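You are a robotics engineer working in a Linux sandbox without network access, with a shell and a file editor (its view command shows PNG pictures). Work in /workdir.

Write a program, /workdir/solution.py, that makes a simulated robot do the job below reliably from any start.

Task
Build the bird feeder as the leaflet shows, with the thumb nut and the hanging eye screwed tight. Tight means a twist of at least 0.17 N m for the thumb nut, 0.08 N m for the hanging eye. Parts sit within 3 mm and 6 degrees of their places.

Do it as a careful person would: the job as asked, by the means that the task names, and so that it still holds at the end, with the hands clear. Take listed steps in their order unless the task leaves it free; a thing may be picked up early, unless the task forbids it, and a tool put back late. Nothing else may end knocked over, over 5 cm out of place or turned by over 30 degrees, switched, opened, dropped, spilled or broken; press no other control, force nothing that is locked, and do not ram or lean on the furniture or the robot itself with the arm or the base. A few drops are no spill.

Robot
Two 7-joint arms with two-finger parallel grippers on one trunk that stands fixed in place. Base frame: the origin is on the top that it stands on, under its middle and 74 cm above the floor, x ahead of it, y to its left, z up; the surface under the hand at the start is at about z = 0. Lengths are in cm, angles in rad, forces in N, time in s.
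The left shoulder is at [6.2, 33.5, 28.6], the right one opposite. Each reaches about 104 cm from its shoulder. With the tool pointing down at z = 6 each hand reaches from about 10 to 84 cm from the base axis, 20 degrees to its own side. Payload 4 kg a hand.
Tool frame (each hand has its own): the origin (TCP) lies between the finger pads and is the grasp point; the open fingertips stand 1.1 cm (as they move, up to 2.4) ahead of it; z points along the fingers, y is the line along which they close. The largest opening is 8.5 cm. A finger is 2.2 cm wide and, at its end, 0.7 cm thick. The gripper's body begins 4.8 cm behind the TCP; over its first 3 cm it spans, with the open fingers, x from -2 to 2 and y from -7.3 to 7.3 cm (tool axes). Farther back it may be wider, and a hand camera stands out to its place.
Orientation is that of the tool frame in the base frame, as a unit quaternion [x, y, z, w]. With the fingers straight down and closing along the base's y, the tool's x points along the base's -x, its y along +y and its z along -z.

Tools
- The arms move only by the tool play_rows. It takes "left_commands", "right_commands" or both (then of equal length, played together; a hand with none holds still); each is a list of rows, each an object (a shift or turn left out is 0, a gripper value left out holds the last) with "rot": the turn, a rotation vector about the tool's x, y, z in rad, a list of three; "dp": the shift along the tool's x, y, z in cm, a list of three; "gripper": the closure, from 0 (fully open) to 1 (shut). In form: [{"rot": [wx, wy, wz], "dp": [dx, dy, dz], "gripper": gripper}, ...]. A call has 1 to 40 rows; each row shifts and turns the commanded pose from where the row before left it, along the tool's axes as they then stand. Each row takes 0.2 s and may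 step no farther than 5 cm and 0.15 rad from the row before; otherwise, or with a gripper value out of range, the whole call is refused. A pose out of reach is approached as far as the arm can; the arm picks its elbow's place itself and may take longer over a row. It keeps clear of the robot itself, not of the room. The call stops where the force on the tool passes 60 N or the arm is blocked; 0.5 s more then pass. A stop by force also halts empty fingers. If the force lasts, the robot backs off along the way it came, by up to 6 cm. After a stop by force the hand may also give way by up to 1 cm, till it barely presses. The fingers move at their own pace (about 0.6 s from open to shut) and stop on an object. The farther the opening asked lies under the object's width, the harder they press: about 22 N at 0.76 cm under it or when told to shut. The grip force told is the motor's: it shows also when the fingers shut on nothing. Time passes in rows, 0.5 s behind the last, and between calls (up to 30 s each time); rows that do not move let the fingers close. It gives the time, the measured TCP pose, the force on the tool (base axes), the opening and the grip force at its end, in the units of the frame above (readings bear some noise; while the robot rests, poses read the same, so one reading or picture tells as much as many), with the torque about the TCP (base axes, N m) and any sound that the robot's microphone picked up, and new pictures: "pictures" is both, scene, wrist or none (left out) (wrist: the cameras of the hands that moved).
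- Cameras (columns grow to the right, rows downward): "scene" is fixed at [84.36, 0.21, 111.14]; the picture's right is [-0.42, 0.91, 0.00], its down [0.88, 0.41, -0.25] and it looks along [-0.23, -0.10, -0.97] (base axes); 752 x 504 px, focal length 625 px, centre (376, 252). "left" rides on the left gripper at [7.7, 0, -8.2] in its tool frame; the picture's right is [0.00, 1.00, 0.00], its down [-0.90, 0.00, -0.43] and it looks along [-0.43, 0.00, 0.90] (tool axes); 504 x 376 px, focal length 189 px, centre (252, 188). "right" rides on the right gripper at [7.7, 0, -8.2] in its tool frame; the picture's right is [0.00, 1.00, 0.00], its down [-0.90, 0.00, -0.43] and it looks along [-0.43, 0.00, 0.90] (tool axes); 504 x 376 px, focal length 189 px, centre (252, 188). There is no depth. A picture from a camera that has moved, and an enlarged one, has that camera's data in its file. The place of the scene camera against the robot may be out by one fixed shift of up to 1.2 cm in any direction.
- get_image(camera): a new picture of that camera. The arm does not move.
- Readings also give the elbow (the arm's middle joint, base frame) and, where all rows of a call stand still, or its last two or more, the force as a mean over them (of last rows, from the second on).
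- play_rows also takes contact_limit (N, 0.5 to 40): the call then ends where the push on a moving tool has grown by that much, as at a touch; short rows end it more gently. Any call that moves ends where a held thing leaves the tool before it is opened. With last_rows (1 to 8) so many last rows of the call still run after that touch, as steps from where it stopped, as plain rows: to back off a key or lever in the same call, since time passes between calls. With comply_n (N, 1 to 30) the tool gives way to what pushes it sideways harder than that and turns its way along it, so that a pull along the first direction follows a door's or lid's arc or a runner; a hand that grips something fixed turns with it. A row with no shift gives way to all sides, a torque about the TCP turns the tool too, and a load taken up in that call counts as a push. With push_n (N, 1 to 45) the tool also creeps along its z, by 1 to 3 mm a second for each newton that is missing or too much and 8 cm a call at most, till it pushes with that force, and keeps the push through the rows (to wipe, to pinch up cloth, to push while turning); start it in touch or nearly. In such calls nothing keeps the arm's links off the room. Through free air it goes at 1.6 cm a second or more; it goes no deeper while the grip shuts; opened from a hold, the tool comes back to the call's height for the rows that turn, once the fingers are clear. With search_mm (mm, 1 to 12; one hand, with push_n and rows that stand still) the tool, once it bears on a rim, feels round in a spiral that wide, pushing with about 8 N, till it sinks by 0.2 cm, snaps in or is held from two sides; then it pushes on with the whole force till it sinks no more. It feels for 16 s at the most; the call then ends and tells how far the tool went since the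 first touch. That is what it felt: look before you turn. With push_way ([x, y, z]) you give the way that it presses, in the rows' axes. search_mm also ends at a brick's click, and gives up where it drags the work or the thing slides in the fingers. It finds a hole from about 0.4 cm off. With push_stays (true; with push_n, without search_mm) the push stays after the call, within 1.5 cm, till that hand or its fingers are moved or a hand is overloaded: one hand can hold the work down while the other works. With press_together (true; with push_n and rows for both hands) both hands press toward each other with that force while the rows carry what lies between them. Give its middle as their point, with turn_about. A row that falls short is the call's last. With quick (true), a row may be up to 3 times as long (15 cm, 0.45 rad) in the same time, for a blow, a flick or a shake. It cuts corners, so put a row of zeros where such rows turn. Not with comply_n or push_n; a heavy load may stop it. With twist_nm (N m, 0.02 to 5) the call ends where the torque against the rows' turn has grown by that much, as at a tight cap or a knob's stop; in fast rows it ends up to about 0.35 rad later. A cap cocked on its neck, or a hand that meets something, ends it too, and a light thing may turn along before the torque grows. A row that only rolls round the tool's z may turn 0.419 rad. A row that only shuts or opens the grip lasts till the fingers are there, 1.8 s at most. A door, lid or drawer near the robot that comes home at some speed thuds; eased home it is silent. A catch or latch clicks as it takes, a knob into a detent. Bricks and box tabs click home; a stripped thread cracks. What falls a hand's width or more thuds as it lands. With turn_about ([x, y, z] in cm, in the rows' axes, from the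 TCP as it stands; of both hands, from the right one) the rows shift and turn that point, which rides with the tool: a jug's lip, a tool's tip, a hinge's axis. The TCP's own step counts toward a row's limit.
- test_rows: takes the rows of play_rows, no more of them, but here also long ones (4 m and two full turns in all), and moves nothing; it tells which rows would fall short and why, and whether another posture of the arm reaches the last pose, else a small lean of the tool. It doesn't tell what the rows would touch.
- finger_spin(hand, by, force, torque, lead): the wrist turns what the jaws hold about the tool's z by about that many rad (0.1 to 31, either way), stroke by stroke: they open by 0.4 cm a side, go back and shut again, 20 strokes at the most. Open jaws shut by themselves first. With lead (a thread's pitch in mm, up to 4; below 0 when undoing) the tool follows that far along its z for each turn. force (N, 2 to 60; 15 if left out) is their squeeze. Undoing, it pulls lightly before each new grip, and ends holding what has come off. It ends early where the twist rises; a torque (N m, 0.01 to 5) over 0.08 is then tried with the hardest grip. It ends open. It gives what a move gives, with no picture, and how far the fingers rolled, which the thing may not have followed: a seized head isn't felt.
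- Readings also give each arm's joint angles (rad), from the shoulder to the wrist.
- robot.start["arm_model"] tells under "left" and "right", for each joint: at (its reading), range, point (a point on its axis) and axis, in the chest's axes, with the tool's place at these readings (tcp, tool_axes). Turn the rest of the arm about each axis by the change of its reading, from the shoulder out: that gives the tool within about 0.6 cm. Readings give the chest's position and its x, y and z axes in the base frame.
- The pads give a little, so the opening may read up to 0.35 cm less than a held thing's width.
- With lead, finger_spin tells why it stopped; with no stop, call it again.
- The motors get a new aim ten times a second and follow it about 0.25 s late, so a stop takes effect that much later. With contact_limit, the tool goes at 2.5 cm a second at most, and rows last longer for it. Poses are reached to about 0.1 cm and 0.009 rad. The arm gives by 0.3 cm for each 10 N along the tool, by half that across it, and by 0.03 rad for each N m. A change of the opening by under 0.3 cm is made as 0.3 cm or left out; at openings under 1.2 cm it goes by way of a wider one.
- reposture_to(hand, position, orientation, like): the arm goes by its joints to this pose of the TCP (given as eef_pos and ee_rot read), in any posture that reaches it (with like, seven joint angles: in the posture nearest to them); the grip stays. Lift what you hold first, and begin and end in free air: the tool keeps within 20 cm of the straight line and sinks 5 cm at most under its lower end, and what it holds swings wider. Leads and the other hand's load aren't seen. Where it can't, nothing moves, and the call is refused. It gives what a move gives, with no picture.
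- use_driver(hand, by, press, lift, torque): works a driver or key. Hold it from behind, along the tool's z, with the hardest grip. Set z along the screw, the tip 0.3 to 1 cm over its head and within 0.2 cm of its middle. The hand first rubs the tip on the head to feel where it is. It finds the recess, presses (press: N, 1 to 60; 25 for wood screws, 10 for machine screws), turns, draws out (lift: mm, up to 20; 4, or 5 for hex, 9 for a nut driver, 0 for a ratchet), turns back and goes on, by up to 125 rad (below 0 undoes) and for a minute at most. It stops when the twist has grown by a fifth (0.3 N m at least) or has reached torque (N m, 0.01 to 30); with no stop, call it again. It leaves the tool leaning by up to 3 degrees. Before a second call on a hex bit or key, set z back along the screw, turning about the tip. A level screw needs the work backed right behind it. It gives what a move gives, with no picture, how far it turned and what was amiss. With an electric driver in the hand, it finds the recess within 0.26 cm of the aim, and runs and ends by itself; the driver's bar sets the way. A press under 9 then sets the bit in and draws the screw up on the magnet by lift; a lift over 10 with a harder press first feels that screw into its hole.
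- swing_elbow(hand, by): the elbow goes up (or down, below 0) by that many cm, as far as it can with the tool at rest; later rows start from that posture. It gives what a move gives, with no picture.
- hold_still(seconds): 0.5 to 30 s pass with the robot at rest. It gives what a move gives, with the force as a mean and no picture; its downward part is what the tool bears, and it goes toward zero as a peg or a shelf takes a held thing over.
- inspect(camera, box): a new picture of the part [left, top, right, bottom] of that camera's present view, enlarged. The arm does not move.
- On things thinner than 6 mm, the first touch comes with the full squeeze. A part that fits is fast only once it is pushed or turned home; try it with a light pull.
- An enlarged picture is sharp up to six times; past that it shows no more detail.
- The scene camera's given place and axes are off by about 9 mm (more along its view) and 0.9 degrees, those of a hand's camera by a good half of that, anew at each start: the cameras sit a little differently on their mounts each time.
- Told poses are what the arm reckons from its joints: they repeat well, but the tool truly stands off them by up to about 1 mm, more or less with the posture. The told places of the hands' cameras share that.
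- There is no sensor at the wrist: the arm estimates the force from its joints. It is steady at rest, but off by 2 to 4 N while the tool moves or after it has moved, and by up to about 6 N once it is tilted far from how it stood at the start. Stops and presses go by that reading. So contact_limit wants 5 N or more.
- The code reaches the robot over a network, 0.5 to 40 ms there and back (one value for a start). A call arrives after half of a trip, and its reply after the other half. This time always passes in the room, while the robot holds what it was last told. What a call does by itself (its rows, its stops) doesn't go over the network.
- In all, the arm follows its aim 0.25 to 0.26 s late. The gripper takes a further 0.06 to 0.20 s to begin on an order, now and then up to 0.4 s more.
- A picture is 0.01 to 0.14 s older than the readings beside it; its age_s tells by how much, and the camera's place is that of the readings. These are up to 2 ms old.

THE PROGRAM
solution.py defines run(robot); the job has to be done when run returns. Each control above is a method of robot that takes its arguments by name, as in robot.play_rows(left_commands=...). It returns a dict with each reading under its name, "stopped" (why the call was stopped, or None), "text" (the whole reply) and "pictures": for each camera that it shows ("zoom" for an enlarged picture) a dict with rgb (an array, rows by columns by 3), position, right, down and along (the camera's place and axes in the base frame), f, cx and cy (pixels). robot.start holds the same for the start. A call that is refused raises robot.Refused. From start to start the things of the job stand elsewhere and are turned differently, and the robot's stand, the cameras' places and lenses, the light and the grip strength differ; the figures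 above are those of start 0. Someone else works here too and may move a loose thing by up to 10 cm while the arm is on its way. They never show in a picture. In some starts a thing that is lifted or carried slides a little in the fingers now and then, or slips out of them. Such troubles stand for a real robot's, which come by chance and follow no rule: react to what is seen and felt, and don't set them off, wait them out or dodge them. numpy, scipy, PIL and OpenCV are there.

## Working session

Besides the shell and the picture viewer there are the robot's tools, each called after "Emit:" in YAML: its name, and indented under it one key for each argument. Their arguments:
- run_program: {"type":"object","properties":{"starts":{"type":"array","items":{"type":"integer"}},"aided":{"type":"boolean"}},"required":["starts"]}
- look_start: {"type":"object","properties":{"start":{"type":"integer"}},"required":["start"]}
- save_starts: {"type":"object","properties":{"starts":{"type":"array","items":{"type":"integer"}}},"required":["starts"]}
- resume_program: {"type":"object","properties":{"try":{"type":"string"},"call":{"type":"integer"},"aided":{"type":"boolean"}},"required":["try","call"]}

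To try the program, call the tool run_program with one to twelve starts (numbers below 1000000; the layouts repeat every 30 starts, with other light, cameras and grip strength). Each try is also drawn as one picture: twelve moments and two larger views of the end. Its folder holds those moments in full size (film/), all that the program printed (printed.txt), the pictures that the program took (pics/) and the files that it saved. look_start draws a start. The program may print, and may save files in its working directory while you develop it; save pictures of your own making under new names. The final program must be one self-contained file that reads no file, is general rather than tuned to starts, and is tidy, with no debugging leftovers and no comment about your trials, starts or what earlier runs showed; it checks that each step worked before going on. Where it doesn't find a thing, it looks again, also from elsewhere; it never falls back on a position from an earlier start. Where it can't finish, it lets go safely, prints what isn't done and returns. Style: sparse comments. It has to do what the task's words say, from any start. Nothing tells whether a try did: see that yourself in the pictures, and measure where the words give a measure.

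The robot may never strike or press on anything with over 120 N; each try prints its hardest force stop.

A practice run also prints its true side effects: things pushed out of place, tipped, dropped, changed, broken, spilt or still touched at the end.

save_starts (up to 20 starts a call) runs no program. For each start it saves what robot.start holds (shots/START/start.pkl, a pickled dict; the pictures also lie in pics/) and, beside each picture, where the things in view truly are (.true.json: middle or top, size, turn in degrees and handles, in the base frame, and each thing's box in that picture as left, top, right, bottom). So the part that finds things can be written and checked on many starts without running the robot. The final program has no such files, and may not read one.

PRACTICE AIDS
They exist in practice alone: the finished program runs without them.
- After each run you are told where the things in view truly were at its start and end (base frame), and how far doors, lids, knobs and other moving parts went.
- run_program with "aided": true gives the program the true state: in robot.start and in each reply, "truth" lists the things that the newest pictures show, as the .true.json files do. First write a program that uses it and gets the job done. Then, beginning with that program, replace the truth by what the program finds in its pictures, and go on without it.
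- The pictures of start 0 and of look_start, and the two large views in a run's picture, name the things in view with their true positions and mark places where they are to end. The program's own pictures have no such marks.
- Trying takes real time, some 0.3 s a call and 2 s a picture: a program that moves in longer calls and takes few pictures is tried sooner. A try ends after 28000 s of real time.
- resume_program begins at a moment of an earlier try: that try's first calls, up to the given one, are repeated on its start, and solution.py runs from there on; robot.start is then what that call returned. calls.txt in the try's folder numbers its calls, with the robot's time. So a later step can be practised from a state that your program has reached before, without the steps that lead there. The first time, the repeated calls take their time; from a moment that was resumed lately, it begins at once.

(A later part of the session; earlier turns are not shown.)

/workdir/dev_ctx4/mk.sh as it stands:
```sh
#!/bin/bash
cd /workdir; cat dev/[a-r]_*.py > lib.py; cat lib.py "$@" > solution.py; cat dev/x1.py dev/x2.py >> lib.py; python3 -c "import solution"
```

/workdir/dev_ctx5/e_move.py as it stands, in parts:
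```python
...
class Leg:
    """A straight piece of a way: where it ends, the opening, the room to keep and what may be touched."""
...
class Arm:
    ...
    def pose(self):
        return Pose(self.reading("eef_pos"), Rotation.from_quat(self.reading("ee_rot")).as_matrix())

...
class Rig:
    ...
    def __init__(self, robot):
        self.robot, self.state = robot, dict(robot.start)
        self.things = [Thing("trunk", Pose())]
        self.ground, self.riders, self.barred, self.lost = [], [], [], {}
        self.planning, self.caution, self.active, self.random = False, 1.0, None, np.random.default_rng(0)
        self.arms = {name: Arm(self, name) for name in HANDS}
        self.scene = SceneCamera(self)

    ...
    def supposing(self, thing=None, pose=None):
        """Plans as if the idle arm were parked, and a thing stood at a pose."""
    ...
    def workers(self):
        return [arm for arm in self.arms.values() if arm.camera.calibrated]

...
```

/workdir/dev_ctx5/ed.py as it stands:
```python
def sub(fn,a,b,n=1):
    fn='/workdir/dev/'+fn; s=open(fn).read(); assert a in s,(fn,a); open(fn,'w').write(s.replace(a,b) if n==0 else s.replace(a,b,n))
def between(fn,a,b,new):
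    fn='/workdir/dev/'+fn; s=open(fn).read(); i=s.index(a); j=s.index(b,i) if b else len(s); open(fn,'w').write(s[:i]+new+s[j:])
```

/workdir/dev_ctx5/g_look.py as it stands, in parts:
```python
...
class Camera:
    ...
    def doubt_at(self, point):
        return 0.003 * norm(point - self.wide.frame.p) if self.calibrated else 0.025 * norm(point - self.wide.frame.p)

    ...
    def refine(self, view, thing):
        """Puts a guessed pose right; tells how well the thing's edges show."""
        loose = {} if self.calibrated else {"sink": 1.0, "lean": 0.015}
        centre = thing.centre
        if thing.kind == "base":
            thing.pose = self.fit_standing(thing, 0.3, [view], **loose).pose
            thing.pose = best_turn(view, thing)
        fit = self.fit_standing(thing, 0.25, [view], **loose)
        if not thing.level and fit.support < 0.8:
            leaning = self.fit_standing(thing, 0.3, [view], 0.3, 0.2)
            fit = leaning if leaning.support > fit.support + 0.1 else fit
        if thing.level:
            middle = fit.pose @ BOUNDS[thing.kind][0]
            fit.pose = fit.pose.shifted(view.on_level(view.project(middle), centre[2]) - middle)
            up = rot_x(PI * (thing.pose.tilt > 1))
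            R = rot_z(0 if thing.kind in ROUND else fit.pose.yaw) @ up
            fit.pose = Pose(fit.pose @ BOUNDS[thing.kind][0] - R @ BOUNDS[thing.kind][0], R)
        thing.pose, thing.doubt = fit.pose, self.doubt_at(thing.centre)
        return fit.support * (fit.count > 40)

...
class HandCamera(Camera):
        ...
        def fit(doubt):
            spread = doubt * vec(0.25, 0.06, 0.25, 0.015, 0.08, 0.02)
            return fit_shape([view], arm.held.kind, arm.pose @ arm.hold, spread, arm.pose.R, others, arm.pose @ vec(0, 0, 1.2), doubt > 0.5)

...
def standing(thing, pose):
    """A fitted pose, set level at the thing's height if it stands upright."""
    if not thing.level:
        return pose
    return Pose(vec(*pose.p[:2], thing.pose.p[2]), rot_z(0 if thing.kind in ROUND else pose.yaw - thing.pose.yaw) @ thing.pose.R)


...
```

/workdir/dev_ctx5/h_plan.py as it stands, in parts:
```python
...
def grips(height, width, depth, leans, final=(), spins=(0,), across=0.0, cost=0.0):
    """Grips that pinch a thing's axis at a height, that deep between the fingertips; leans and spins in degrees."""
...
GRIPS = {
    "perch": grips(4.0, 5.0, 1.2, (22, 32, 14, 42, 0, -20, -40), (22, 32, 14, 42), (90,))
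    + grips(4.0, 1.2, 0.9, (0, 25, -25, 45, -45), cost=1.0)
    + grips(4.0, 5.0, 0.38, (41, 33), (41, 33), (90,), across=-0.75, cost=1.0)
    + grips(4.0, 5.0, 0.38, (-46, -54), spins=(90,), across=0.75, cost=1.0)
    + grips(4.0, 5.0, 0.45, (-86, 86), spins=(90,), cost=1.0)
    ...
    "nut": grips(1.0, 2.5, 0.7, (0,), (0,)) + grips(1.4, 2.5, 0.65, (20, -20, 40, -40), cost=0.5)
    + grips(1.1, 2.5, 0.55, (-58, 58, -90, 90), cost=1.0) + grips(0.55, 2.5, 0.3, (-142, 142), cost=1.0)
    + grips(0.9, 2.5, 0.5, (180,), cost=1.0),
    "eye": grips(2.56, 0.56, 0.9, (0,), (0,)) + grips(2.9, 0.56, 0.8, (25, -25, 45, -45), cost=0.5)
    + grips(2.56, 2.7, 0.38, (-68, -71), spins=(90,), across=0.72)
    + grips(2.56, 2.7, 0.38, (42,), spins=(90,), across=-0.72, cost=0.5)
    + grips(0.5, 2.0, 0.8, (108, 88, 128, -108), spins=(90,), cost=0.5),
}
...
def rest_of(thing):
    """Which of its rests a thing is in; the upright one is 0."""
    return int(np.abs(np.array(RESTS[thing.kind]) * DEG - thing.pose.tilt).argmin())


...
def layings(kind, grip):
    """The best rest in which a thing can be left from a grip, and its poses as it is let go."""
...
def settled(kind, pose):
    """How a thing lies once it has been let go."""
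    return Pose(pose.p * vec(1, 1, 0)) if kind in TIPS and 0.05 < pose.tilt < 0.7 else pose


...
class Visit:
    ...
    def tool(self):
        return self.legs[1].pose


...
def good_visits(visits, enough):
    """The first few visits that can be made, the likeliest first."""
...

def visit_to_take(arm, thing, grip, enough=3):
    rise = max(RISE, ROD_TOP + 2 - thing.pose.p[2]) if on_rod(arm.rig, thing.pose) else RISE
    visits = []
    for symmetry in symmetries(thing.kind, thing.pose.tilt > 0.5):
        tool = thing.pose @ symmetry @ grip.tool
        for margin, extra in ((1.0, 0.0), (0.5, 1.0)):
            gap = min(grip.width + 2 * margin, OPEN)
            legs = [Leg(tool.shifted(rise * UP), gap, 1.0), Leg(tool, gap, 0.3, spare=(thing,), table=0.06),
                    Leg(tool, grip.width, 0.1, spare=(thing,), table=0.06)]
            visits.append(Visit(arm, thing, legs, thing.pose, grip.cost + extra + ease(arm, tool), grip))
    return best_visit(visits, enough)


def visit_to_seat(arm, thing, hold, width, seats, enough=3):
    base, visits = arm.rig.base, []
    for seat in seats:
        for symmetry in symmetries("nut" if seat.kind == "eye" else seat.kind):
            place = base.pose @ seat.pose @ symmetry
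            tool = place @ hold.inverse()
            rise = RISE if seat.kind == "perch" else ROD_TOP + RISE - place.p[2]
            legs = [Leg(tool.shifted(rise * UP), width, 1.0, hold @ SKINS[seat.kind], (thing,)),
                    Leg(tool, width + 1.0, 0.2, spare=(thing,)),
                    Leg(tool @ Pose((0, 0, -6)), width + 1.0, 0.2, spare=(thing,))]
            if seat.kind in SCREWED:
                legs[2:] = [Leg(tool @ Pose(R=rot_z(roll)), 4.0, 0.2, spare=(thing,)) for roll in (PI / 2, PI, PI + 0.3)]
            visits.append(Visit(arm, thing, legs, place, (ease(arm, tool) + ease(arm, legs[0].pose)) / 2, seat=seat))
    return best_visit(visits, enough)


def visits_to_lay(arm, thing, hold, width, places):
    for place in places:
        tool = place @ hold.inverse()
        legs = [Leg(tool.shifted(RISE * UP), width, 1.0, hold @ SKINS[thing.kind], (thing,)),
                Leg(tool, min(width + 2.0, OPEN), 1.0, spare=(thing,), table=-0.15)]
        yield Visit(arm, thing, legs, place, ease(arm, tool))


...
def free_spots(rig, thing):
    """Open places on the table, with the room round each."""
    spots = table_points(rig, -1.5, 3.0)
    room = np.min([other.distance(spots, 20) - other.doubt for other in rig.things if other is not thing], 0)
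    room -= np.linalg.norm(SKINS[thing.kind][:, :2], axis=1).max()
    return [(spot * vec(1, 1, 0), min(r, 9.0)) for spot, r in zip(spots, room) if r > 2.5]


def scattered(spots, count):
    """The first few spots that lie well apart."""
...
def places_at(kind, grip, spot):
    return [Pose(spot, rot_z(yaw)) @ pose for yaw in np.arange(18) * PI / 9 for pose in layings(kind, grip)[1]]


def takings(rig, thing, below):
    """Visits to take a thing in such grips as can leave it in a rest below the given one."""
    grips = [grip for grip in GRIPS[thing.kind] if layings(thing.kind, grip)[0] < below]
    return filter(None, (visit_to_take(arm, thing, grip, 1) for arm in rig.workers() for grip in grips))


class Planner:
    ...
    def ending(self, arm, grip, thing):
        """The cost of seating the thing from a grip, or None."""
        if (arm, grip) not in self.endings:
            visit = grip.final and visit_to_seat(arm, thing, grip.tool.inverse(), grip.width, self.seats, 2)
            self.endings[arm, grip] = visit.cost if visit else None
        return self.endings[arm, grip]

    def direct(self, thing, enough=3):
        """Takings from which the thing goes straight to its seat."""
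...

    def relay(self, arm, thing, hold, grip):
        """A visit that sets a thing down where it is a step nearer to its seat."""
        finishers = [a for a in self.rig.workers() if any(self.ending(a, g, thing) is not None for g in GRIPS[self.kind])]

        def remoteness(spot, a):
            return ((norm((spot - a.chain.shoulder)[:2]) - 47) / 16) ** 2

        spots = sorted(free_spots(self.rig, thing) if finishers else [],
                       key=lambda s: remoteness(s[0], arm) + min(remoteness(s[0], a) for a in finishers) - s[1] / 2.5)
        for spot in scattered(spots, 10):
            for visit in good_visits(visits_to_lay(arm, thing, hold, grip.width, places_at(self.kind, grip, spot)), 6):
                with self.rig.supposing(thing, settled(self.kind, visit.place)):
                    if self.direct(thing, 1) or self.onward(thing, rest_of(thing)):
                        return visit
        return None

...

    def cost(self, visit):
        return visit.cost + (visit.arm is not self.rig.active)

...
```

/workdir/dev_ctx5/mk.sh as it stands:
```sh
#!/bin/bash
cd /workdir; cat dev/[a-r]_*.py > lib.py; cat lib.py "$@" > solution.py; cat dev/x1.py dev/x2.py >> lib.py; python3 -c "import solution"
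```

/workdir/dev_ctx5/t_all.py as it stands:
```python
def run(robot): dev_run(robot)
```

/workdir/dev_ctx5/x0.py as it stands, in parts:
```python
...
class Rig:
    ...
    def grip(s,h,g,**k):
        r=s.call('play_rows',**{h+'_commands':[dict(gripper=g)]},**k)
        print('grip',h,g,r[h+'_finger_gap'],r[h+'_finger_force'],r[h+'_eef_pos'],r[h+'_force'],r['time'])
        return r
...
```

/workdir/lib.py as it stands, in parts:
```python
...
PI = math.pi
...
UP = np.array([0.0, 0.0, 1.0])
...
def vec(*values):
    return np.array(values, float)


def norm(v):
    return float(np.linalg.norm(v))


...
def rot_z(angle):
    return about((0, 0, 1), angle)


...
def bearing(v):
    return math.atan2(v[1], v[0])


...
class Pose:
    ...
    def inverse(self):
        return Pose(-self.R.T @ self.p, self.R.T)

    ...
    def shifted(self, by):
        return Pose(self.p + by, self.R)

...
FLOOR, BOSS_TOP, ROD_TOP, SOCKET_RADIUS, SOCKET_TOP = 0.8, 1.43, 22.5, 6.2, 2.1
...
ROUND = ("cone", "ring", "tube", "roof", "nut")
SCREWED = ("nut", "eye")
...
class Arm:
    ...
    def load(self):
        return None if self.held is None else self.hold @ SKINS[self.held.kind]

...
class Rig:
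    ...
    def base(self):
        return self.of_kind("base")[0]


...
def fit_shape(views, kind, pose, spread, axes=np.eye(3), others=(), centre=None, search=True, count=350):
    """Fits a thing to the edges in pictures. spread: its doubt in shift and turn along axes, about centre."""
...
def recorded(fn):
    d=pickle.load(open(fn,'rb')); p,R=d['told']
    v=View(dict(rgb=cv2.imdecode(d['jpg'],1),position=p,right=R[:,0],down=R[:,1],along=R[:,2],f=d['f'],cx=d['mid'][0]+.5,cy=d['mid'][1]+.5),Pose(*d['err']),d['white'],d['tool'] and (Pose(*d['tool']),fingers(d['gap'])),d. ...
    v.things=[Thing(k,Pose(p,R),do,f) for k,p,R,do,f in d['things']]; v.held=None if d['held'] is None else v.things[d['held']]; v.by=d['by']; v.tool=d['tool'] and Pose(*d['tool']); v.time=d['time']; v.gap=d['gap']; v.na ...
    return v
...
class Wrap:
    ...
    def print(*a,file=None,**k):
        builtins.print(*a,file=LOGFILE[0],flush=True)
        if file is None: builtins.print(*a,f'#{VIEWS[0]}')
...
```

```bash
cd /workdir && cat > tmp/e1.py <<'EOF'
import sys; sys.path.insert(0,'/workdir/dev')
from ed import *
H='dev/h_plan.py'; K='dev/k_work.py'; M='dev/m_main.py'; G='dev/g_look.py'; E='dev/e_move.py'
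sub(H,'grips(0.55, 2.5, 0.3, (-142, 142)','grips(0.5, 2.5, 0.3, (-142, 142)')
sub(H,'(-68, -71)','(-68,)')
sub(H,'(108, 88, 128, -108)','(108, 88, -108)')
sub(H,'''                    Leg(tool, grip.width, 0.1, spare=(thing,), table=0.06)]
''','''                    Leg(tool, grip.width, 0.1, spare=(thing,), table=0.06)] + half_turn(tool, thing) * thing.fitted
''')
sub(H,'''def visit_to_take(''','''def half_turn(tool, thing):
    return [Leg(tool @ Pose(R=rot_z(roll)), 4.0, 0.2, spare=(thing,)) for roll in (PI / 2, PI, PI + 0.3)]


def visit_to_take(''')
sub(H,'''[Leg(tool @ Pose(R=rot_z(roll)), 4.0, 0.2, spare=(thing,)) for roll in (PI / 2, PI, PI + 0.3)]
            visits''','''half_turn(tool, thing)
            visits''')
between(H,'    def relay(self','    def cost(self','''    def relay(self, arm, thing, hold, grip, effort=10):
        """A visit that sets a thing down where it is a step nearer to its seat."""
        finishers = [a for a in self.rig.workers() if any(self.ending(a, g, thing) is not None for g in GRIPS[self.kind])]

        def remoteness(spot, a):
            return ((norm((spot - a.chain.shoulder)[:2]) - 47) / 16) ** 2

        spots = sorted(free_spots(self.rig, thing) if finishers else [],
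                       key=lambda s: remoteness(s[0], arm) + min(remoteness(s[0], a) for a in finishers) - s[1] / 2.5)
        for spot in scattered(spots, effort):
            visits = visits_to_lay(arm, thing, hold, grip.width, places_at(self.kind, grip, spot))
            for visit in good_visits(visits, 1 + effort // 2):
                with self.rig.supposing(thing, settled(self.kind, visit.place)):
                    if self.direct(thing, 1) or self.onward(thing, rest_of(thing), 2):
                        return visit
        return None

    def onward(self, thing, below, effort=10):
        """A taking from which the thing can be set down in a rest under below, a step nearer to its seat."""
        visits = sorted(takings(self.rig, thing, below), key=lambda v: self.cost(v) + 10 * layings(self.kind, v.grip)[0])
        return next((v for v in visits[:effort] if self.relay(v.arm, thing, v.grip.tool.inverse(), v.grip, effort)), None)

''')
sub(G,'''    if not thing.level:
        return pose
    return Pose(vec(*pose.p[:2]''','''    if not thing.level:
        roll = bearing(pose.R.T @ np.cross(UP, pose.R[:, 2])) if thing.kind in ROUND and 0.5 < pose.tilt < 3 else 0
        return pose @ Pose(R=rot_z(roll))
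    return Pose(vec(*pose.p[:2]''')
sub(G,'''        thing.pose, thing.doubt = fit.pose, self.doubt_at(thing.centre)
        return fit.support''','''        thing.pose, thing.doubt = fit.pose if thing.level else standing(thing, fit.pose), self.doubt_at(thing.centre)
        return fit.support''')
sub(E,'self.ground, self.riders, self.barred, self.lost = [], [], [], {}','self.ground, self.riders, self.barred, self.lost, self.hidden = [], [], [], {}, set()')
EOF
cat dev/ed.py; python3 tmp/e1.py; ls runs | tail -20; grep -n "nut\|eye" runs/031_start4/log.txt | tail -20; tail -70 runs/031_start4/log.txt | cut -c1-140
```

```text
def sub(fn,a,b,n=1):
    fn='/workdir/dev/'+fn; s=open(fn).read(); assert a in s,(fn,a); open(fn,'w').write(s.replace(a,b) if n==0 else s.replace(a,b,n))
def between(fn,a,b,new):
    fn='/workdir/dev/'+fn; s=open(fn).read(); i=s.index(a); j=s.index(b,i) if b else len(s); open(fn,'w').write(s[:i]+new+s[j:])
025_start13
025_start15
025_start22
025_start23
025_start29
025_start9
026_start0
026_start2
026_start3
026_start4
027_start0
028_start0
029_start0
030_start0
031_start0
031_start10
031_start2
031_start4
031_start5
031_start8
26:   spots nut [(0.84, 65.0, 21.0)] #29
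27:   confirm scene nut 0.9 0.83 [65.  21.5 -0. ] 0 True #30
32:   spots eye [(0.57, -34.0, 90.0), (0.31, -26.0, 77.0), (0.3, 25.0, 44.0), (0.36, 78.0, 39.0), (0.32, 78.0, 11.0), (0.34, 78.0, -2.0), (0.61, 68.0, -14.0)] #32
33:   confirm scene eye 0.63 0.67 [ 67.7 -13.6   1.4] 108 True #33
34:   confirm scene eye 0.62 0.44 [ 67.7 -14.2   1.4] 108 True #33
35:   confirm scene eye 0.58 0.36 [ 68.  -15.    1.4] 108 True #33
36:   confirm scene eye 0.57 0.36 [ 68.7 -15.7   1.4] 108 True #33
37:   confirm scene eye 0.56 0.67 [ 67.7 -13.6   1.4] 108 True #33
217:   TAKE nut left [65. 22.  1.] 521.4 #186
218:   loose nut 0.7 [-0.    0.07 -0.  ] #189
219:   loose nut 0.74 [ 0.01 -0.09  0.02] #190
270:   TAKE eye left [ 68. -14.   1.] 755.9 #215
271:   loose eye 0.82 [0.02 0.07 0.06] #218
272:   loose eye 0.9 [ 0.02  0.01 -0.  ] #219
286:   TAKE eye left [51. 42.  1.] 802.7 #226
287:   loose eye 0.82 [ 0.1  -0.12  0.1 ] #229
288:   loose eye 0.82 [-0.02 -0.   -0.03] #230
295:   TAKE eye left [51. 42.  1.] 830.4 #237
296:   loose eye 0.88 [-0.05 -0.05 -0.02] #240
297:   loose eye 0.91 [-0.04  0.01 -0.02] #241
   lower [ 0.09  0.04 -0.19] [-1.8 -0.1 -1.3] #212
   hold 0.75 [0. 0. 0.] [-0.  0. -0.] 2.47 #213
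   lower [0.23 0.13 0.31] [-0.6  2.3 -0.8] #213
   stroke 0 True 3.14 [0.43 0.26 0.07] 2.47 F[-9.5 -1.2  1.8] M[-0.33 -0.06 -0.16] #213
   stroke 1 True 3.14 [ 0.52  0.31 -0.04] 2.47 F[-8.4 -0.7 -1.9] M[-0.28 -0.12  0.09] #213
   stroke 2 True 3.14 [ 0.5   0.28 -0.07] 2.47 F[-9.1 -0.5  0.4] M[-0.22  0.06  0.03] #213
   stroke 3 True 3.14 [ 0.48  0.3  -0.17] 2.47 F[-6.7 -2.7 -0.4] M[-0.07 -0.01  0.08] #213
   stroke 4 True 3.14 [ 0.54  0.29 -0.21] 2.47 F[-6.8 -1.  -0.4] M[-0.23  0.12 -0.06] #213
   stroke 5 True 3.14 [ 0.51  0.31 -0.17] 2.47 F[-6.8 -1.8 -2. ] M[-0.08 -0.04  0.09] #213
   stroke 6 True 3.14 [ 0.56  0.34 -0.18] 2.47 F[-4.  -0.8 -0.8] M[-0.08  0.15 -0.03] #213
   stroke 7 True 3.14 [ 0.51  0.32 -0.15] 2.47 F[-6.2 -1.6 -0.7] M[-0.12  0.22 -0.03] #213
   stroke 8 True 3.14 [ 0.53  0.34 -0.17] 2.47 F[-4.9  1.4 -3.6] M[-0.38  0.25 -0.13] #213
   stroke 9 True 3.14 [ 0.56  0.32 -0.14] 2.47 F[-4.2  0.5  0.1] M[-0.18  0.1  -0.13] #213
   stroke 10 True 3.14 [ 0.55  0.35 -0.17] 2.47 F[-2.   0.3 -0.2] M[-0.06 -0.16  0.  ] #213
   stroke 11 True 3.14 [ 0.56  0.37 -0.11] 2.47 F[-4.2 -1.7 -1. ] M[-0.1  -0.11  0.02] #213
   stopped: the twist at the wrist rose to the torque asked for #213
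   after 0.43 [-0.06 -0.06 -0.09] 0.6 t 755.9 #214
   -- call 550 t 755.9 #214
   TAKE eye left [ 68. -14.   1.] 755.9 #215
   loose eye 0.82 [0.02 0.07 0.06] #218
   loose eye 0.9 [ 0.02  0.01 -0.  ] #219
   closed 2.01 0.89 [-0.01  0.    0.01] #220
   hold 0.87 [ 0.02 -0.    0.01] [ 0.  -0.5  0. ] 2.01 #221
   -- call 564 t 769.7 #221
   LAY [51. 41.  1.] #221
   hop 0.01 0.05 776.6 #221
   hop 0.03 0.06 781.5 #221
   REFUSED reposture_to it found no way there; nothing moved [ 0.2   0.54 -0.35  0.95 -0.72  0.41  0.34] #221
   hop 0.03 0.02 783.2 #221
   hop 0.02 0.05 784.9 #221
   hop 0.01 0.1 788.9 #221
   hop 0.01 0.05 792.0 #221
   hold 0.91 [ 0.01 -0.02  0.01] [ 0.  -0.1 -0. ] 2.01 #224
   -- call 583 t 802.7 #225
   TAKE eye left [51. 42.  1.] 802.7 #226
   loose eye 0.82 [ 0.1  -0.12  0.1 ] #229
   loose eye 0.82 [-0.02 -0.   -0.03] #230
   closed 2.74 0.85 [-0.05  0.03  0.04] #231
   hold 0.84 [-0.02 -0.01 -0.01] [ 0. -0.  0.] 2.74 #232
   -- call 597 t 818.1 #232
   LAY [51. 42.  0.] #232
   hold 0.91 [ 0.06 -0.01  0.05] [0.  0.3 0. ] 2.74 #235
   -- call 608 t 830.4 #236
   TAKE eye left [51. 42.  1.] 830.4 #237
   loose eye 0.88 [-0.05 -0.05 -0.02] #240
   loose eye 0.91 [-0.04  0.01 -0.02] #241
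   closed 0.57 0.87 [ 0.04 -0.03 -0.01] #242
   hold 0.87 [-0.01  0.   -0.01] [-0. -0.  0.] 0.57 #243
   -- call 622 t 842.4 #243
   hop 0.03 0.09 846.8 #243
   hop 0.02 0.08 848.4 #243
   hop 0.01 0.02 849.9 #243
   base 0.55 [ 0.023 -0.012  0.004] -0.0 #245
   hold 0.87 [-0.  0. -0.] [-0.  0.  0.] 0.57 #246
   base 0.54 [-0.042  0.001  0.073] -0.0 #247
   lower [-0.06 -0.01  0.07] [-2.9  0.5  0.1] #247
   hold 0.78 [ 0.01 -0.    0.  ] [ 0.   0.1 -0. ] 0.57 #248
   stroke 0 True 3.14 [-0.45 -0.13  0.07] 0.57 F[-2.3  2.4  1.1] M[ 0.06 -0.15  0.05] #248
   stroke 1 True 3.14 [-0.49 -0.15 -0.05] 0.57 F[-4.1  3.1 -0.3] M[ 0.01 -0.06  0.09] #248
   stroke 2 True 3.14 [-0.54 -0.16 -0.03] 0.57 F[-5.2  1.2 -1.1] M[ 0.16 -0.07 -0.11] #248
   stroke 3 True 3.14 [-0.5  -0.16 -0.06] 0.57 F[-5.1  3.  -1.1] M[-0.14 -0.13  0.  ] #248
   stroke 4 True 3.14 [-0.54 -0.17 -0.02] 0.57 F[-4.5  0.3 -2. ] M[ 0.07 -0.07 -0.02] #248
   stroke 5 True 3.14 [-0.52 -0.15 -0.05] 0.57 F[-4.9  1.6  0.5] M[-0.18 -0.21 -0.03] #248
   stroke 6 True 3.14 [-0.54 -0.18 -0.04] 0.57 F[-5.   0.7 -2. ] M[-0.01 -0.01  0.03] #248
   stroke 7 True 3.14 [-0.56 -0.16 -0.01] 0.57 F[-6.4  1.4 -0.7] M[ 0.05 -0.23  0.19] #248
   stopped: stopped in row 2 (left hand): the torque grew by the amount asked; the commanded pose is now the measured one #248
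   stroke 8 False 0.06 [0.09 0.01 0.04] 0.57 F[-1.  -0.8 -0.9] M[ 0.27 -0.3   0.33] #248
   on 0.68 F[ 1.8 -1.8  3.6] M[ 0.35 -0.12  0.66] #248
   after 0.91 [ 0.    0.06 -0.16] 0.2 t 933.8 #249
The feeder is built.Traceback (most recent call last):
  File "/workdir/tmp/e1.py", line 4, in <module>
    sub(H,'grips(0.55, 2.5, 0.3, (-142, 142)','grips(0.5, 2.5, 0.3, (-142, 142)')
    ~~~^^^^^^^^^^^^^^^^^^^^^^^^^^^^^^^^^^^^^^^^^^^^^^^^^^^^^^^^^^^^^^^^^^^^^^^^^^
  File "/workdir/dev/ed.py", line 2, in sub
    fn='/workdir/dev/'+fn; s=open(fn).read(); assert a in s,(fn,a); open(fn,'w').write(s.replace(a,b) if n==0 else s.replace(a,b,n))
                             ~~~~^^^^
FileNotFoundError: [Errno 2] No such file or directory: '/workdir/dev/dev/h_plan.py'
```

```bash
cd /workdir && sed -i "s#'dev/#'#g" tmp/e1.py && python3 tmp/e1.py && bash dev/mk.sh dev/x1.py dev/x2.py dev/t_all.py; sed -n 217,232p runs/031_start4/log.txt | cut -c1-140; cat tmp/o.py; python3 tmp/o.py 3 504 031_4 208 209 211 244 245 247
```

```text
   TAKE nut left [65. 22.  1.] 521.4 #186
   loose nut 0.7 [-0.    0.07 -0.  ] #189
   loose nut 0.74 [ 0.01 -0.09  0.02] #190
   closed 2.47 0.72 [0.1  0.12 0.05] #191
   hold 0.8 [-0.1   0.04  0.15] [-0.   1.1 -0. ] 2.47 #192
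   -- call 441 t 535.5 #192
   base 0.33 [ 0.009 -0.117 -0.023] -0.1 #194
Setback: the base is not where it was.
   -- call 445 t 538.0 #194
   spots base [(0.7, 47.0, 20.0)] #195
   confirm scene base 0.75 0.58 [46.9 20.4  0. ] 0 True #196
   spots base [(0.7, 47.0, 20.0)] #197
   confirm scene base 0.75 0.56 [46.9 20.4  0. ] 0 True #198
   spots base [] #199
   spots base [] #200
   spots base [(0.55, 47.0, 20.0)] #201
import sys,glob; sys.path[:0]=['/workdir','/workdir/dev']
from lib import *
from sheet import *
cols=int(sys.argv[1]); w=int(sys.argv[2]); ims=[]; names=[]
for k in sys.argv[3:]:
    if '_' in k: run=sorted(glob.glob('/workdir/runs/'+k.replace('_','_start')))[0]; continue
    v=recorded(f'{run}/v_{int(k.strip("+")):03d}.pkl'); T=[t for t in v.things if t.kind not in('trunk',) and v.shows(t.centre,-150)]
    ims.append(overlay(v,T if k.endswith('+') else [],T,.75)); names.append(k+' '+v.name[0]+' '+[b for b in v.by if b not in('close_up','fit_standing')][0]+f' {v.time:.0f}')
sheet(ims,cols=cols,w=w,names=names)
```

View /workdir/tmp/a.jpg

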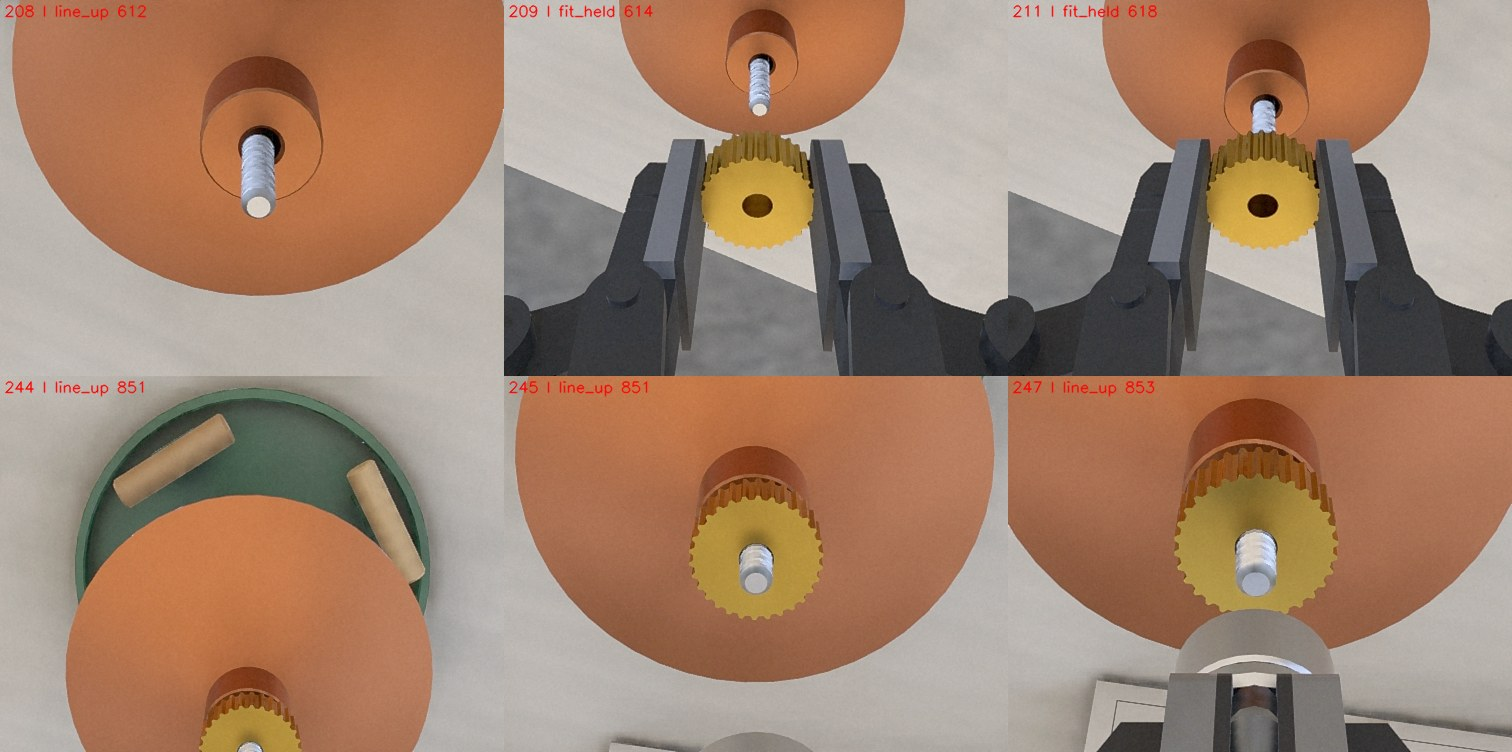

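```bash
cd /workdir && cat > tmp/rf.py <<'EOF'
import sys,glob; sys.path[:0]=['/workdir','/workdir/dev']
from lib import *
for run in ['031_start4','031_start8','031_start5','031_start10','026_start3']:
    for fn in sorted(glob.glob(f'/workdir/runs/{run}/v_*.pkl'))[150:]:
        d=pickle.load(open(fn,'rb'))
        if d['by'][0]!='line_up' or d['held'] is None or d['things'][d['held']][0] not in SCREWED or d['f']<700: continue
        v=recorded(fn); base=[t for t in v.things if t.kind=='base'][0]; roof=[t for t in v.things if t.kind=='roof'][0]
        oth=lambda t:[o for o in v.things if o is not t]
        f=fit_shape([v],'roof',base.pose@Pose(15.32*UP),[.4,.4,.08,.003,.003,1e-4],others=oth(roof))
        d1=f.pose.p-15.32*UP-base.pose.p; m=ROD_TOP*UP
        p=base.pose.shifted(d1); roof.pose=f.pose
        for t in v.things:
            if t.kind=='nut' and t.fitted: t.pose=t.pose.shifted(d1)
        g=fit_shape([v],'base',p,[.06,.06,.02,.001,.001,.001],others=oth(base),centre=p@m)
        s=''
        for t in v.things:
            if t.kind=='nut' and t.fitted: h=fit_shape([v],'nut',p@Pose(19.92*UP),[.06,.06,.02,.001,.001,.001],others=oth(t)); s=f'nut {h.support:.2f} {np.round(h.pose.p-p@(19.92*UP),2)}'
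        print(run[-7:],fn[-7:-4],v.held.kind,round(v.f),f'roof {f.support:.2f}',d1.round(2),f'rod {g.support:.2f} {g.count}',(g.pose@m-p@m).round(2),s)
EOF
python3 tmp/rf.py
```

```text
_start4 193 nut 842 roof 0.94 [-0.14 -0.11 -0.09] rod 0.51 229 [-0.04 -0.07  0.  ] 
_start4 194 nut 1126 roof 0.89 [-0.07 -0.08 -0.03] rod 0.56 70 [ 0.06 -0.01  0.  ] 
_start4 207 nut 834 roof 0.94 [0.   0.12 0.03] rod 0.60 239 [ 0.01 -0.08  0.  ] 
_start4 208 nut 1126 roof 0.97 [-0.02  0.17  0.02] rod 0.66 69 [ 0.04 -0.04  0.  ] 
_start4 210 nut 1132 roof 0.90 [-0.05  0.15  0.07] rod 0.97 70 [ 0.06 -0.03  0.  ] 
_start4 244 eye 865 roof 0.97 [-0.07  0.01  0.09] rod 0.63 225 [ 0.07 -0.04 -0.  ] nut 0.67 [-0.02 -0.01  0.  ]
_start4 245 eye 1132 roof 0.99 [-0.09  0.02  0.06] rod 0.34 63 [ 0.02 -0.05 -0.  ] nut 0.72 [ 0.01 -0.03 -0.  ]
_start4 247 eye 1126 roof 0.98 [-0.07  0.05  0.06] rod 1.00 36 [ 0.01 -0.05  0.  ] nut 0.70 [ 0.01 -0.04 -0.  ]
_start8 246 nut 834 roof 0.96 [-0.06 -0.03 -0.06] rod 0.70 206 [-0.01  0.03  0.  ] 
_start8 247 nut 1126 roof 0.96 [-0.08 -0.02 -0.02] rod 0.66 62 [0.04 0.03 0.  ] 
_start8 249 nut 1126 roof 0.90 [-0.12  0.02  0.05] rod 0.97 71 [0.06 0.02 0.  ] 
_start8 341 eye 855 roof 0.96 [-0.03 -0.01 -0.02] rod 0.53 234 [-0.01 -0.03  0.  ] nut 0.73 [0.03 0.03 0.  ]
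_start8 342 eye 1126 roof 0.96 [-0.03 -0.02  0.  ] rod 0.36 70 [0.02 0.01 0.  ] nut 0.68 [0.03 0.02 0.  ]
_start8 344 eye 1132 roof 0.95 [-0.07 -0.04  0.03] rod 0.84 38 [0.04 0.02 0.  ] nut 0.61 [0.05 0.03 0.  ]
_start5 216 nut 834 roof 0.95 [ 0.01  0.06 -0.06] rod 0.59 248 [-0.04  0.01  0.  ] 
_start5 217 nut 1132 roof 0.96 [-0.01  0.04 -0.03] rod 0.75 66 [-0.01  0.04  0.  ] 
_start5 219 nut 1126 roof 0.89 [-0.01 -0.02  0.03] rod 0.98 68 [-0.    0.07  0.  ] 
start10 217 nut 849 roof 0.94 [ 0.02 -0.07 -0.05] rod 0.69 240 [-0.02 -0.    0.  ] 
start10 218 nut 1126 roof 0.94 [ 0.01 -0.05 -0.05] rod 0.52 72 [0.01 0.02 0.  ] 
start10 220 nut 1126 roof 0.89 [-0.03 -0.09  0.01] rod 0.90 68 [0.03 0.03 0.  ] 
start10 265 eye 855 roof 0.94 [ 0.17  0.19 -0.01] rod 0.69 198 [0.08 0.03 0.  ] nut 0.73 [-0.04  0.04  0.  ]
start10 266 eye 1126 roof 0.94 [ 0.17  0.19 -0.01] rod 0.39 52 [-0.02  0.01  0.  ] nut 0.78 [-0.01  0.01  0.  ]
start10 268 eye 1132 roof 0.91 [ 0.13  0.28 -0.01] rod 0.97 35 [-0.02  0.02  0.  ] nut 0.70 [-0.01  0.02  0.  ]
start10 283 eye 865 roof 0.22 [-0.87  0.18  0.  ] rod 0.19 220 [ 0.03 -0.02 -0.  ] nut 0.02 [ 0. -0. -0.]
start10 284 eye 1126 roof 0.12 [ 1.22 -0.04 -0.02] rod 0.09 45 [-0.  0.  0.] nut 0.02 [-0.  0.  0.]
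_start3 194 nut 857 roof 0.93 [ 0.08 -0.01 -0.11] rod 0.61 247 [-0.06  0.02  0.  ] 
_start3 195 nut 1126 roof 0.95 [ 0.07 -0.02 -0.1 ] rod 0.69 68 [0.01 0.04 0.  ] 
_start3 197 nut 1126 roof 0.87 [-0.01  0.   -0.03] rod 0.94 67 [0.03 0.03 0.  ] 
_start3 241 eye 887 roof 0.98 [-0.03 -0.04 -0.07] rod 0.66 213 [-0.05 -0.02  0.  ] nut 0.79 [-0.    0.04  0.  ]
_start3 242 eye 1132 roof 0.98 [-0.01 -0.03 -0.08] rod 0.34 66 [0.   0.04 0.  ] nut 0.83 [-0.    0.04  0.  ]
_start3 244 eye 1132 roof 0.98 [ 0.01 -0.07 -0.01] rod 0.94 36 [0.01 0.04 0.  ] nut 0.73 [0.   0.04 0.  ]
```

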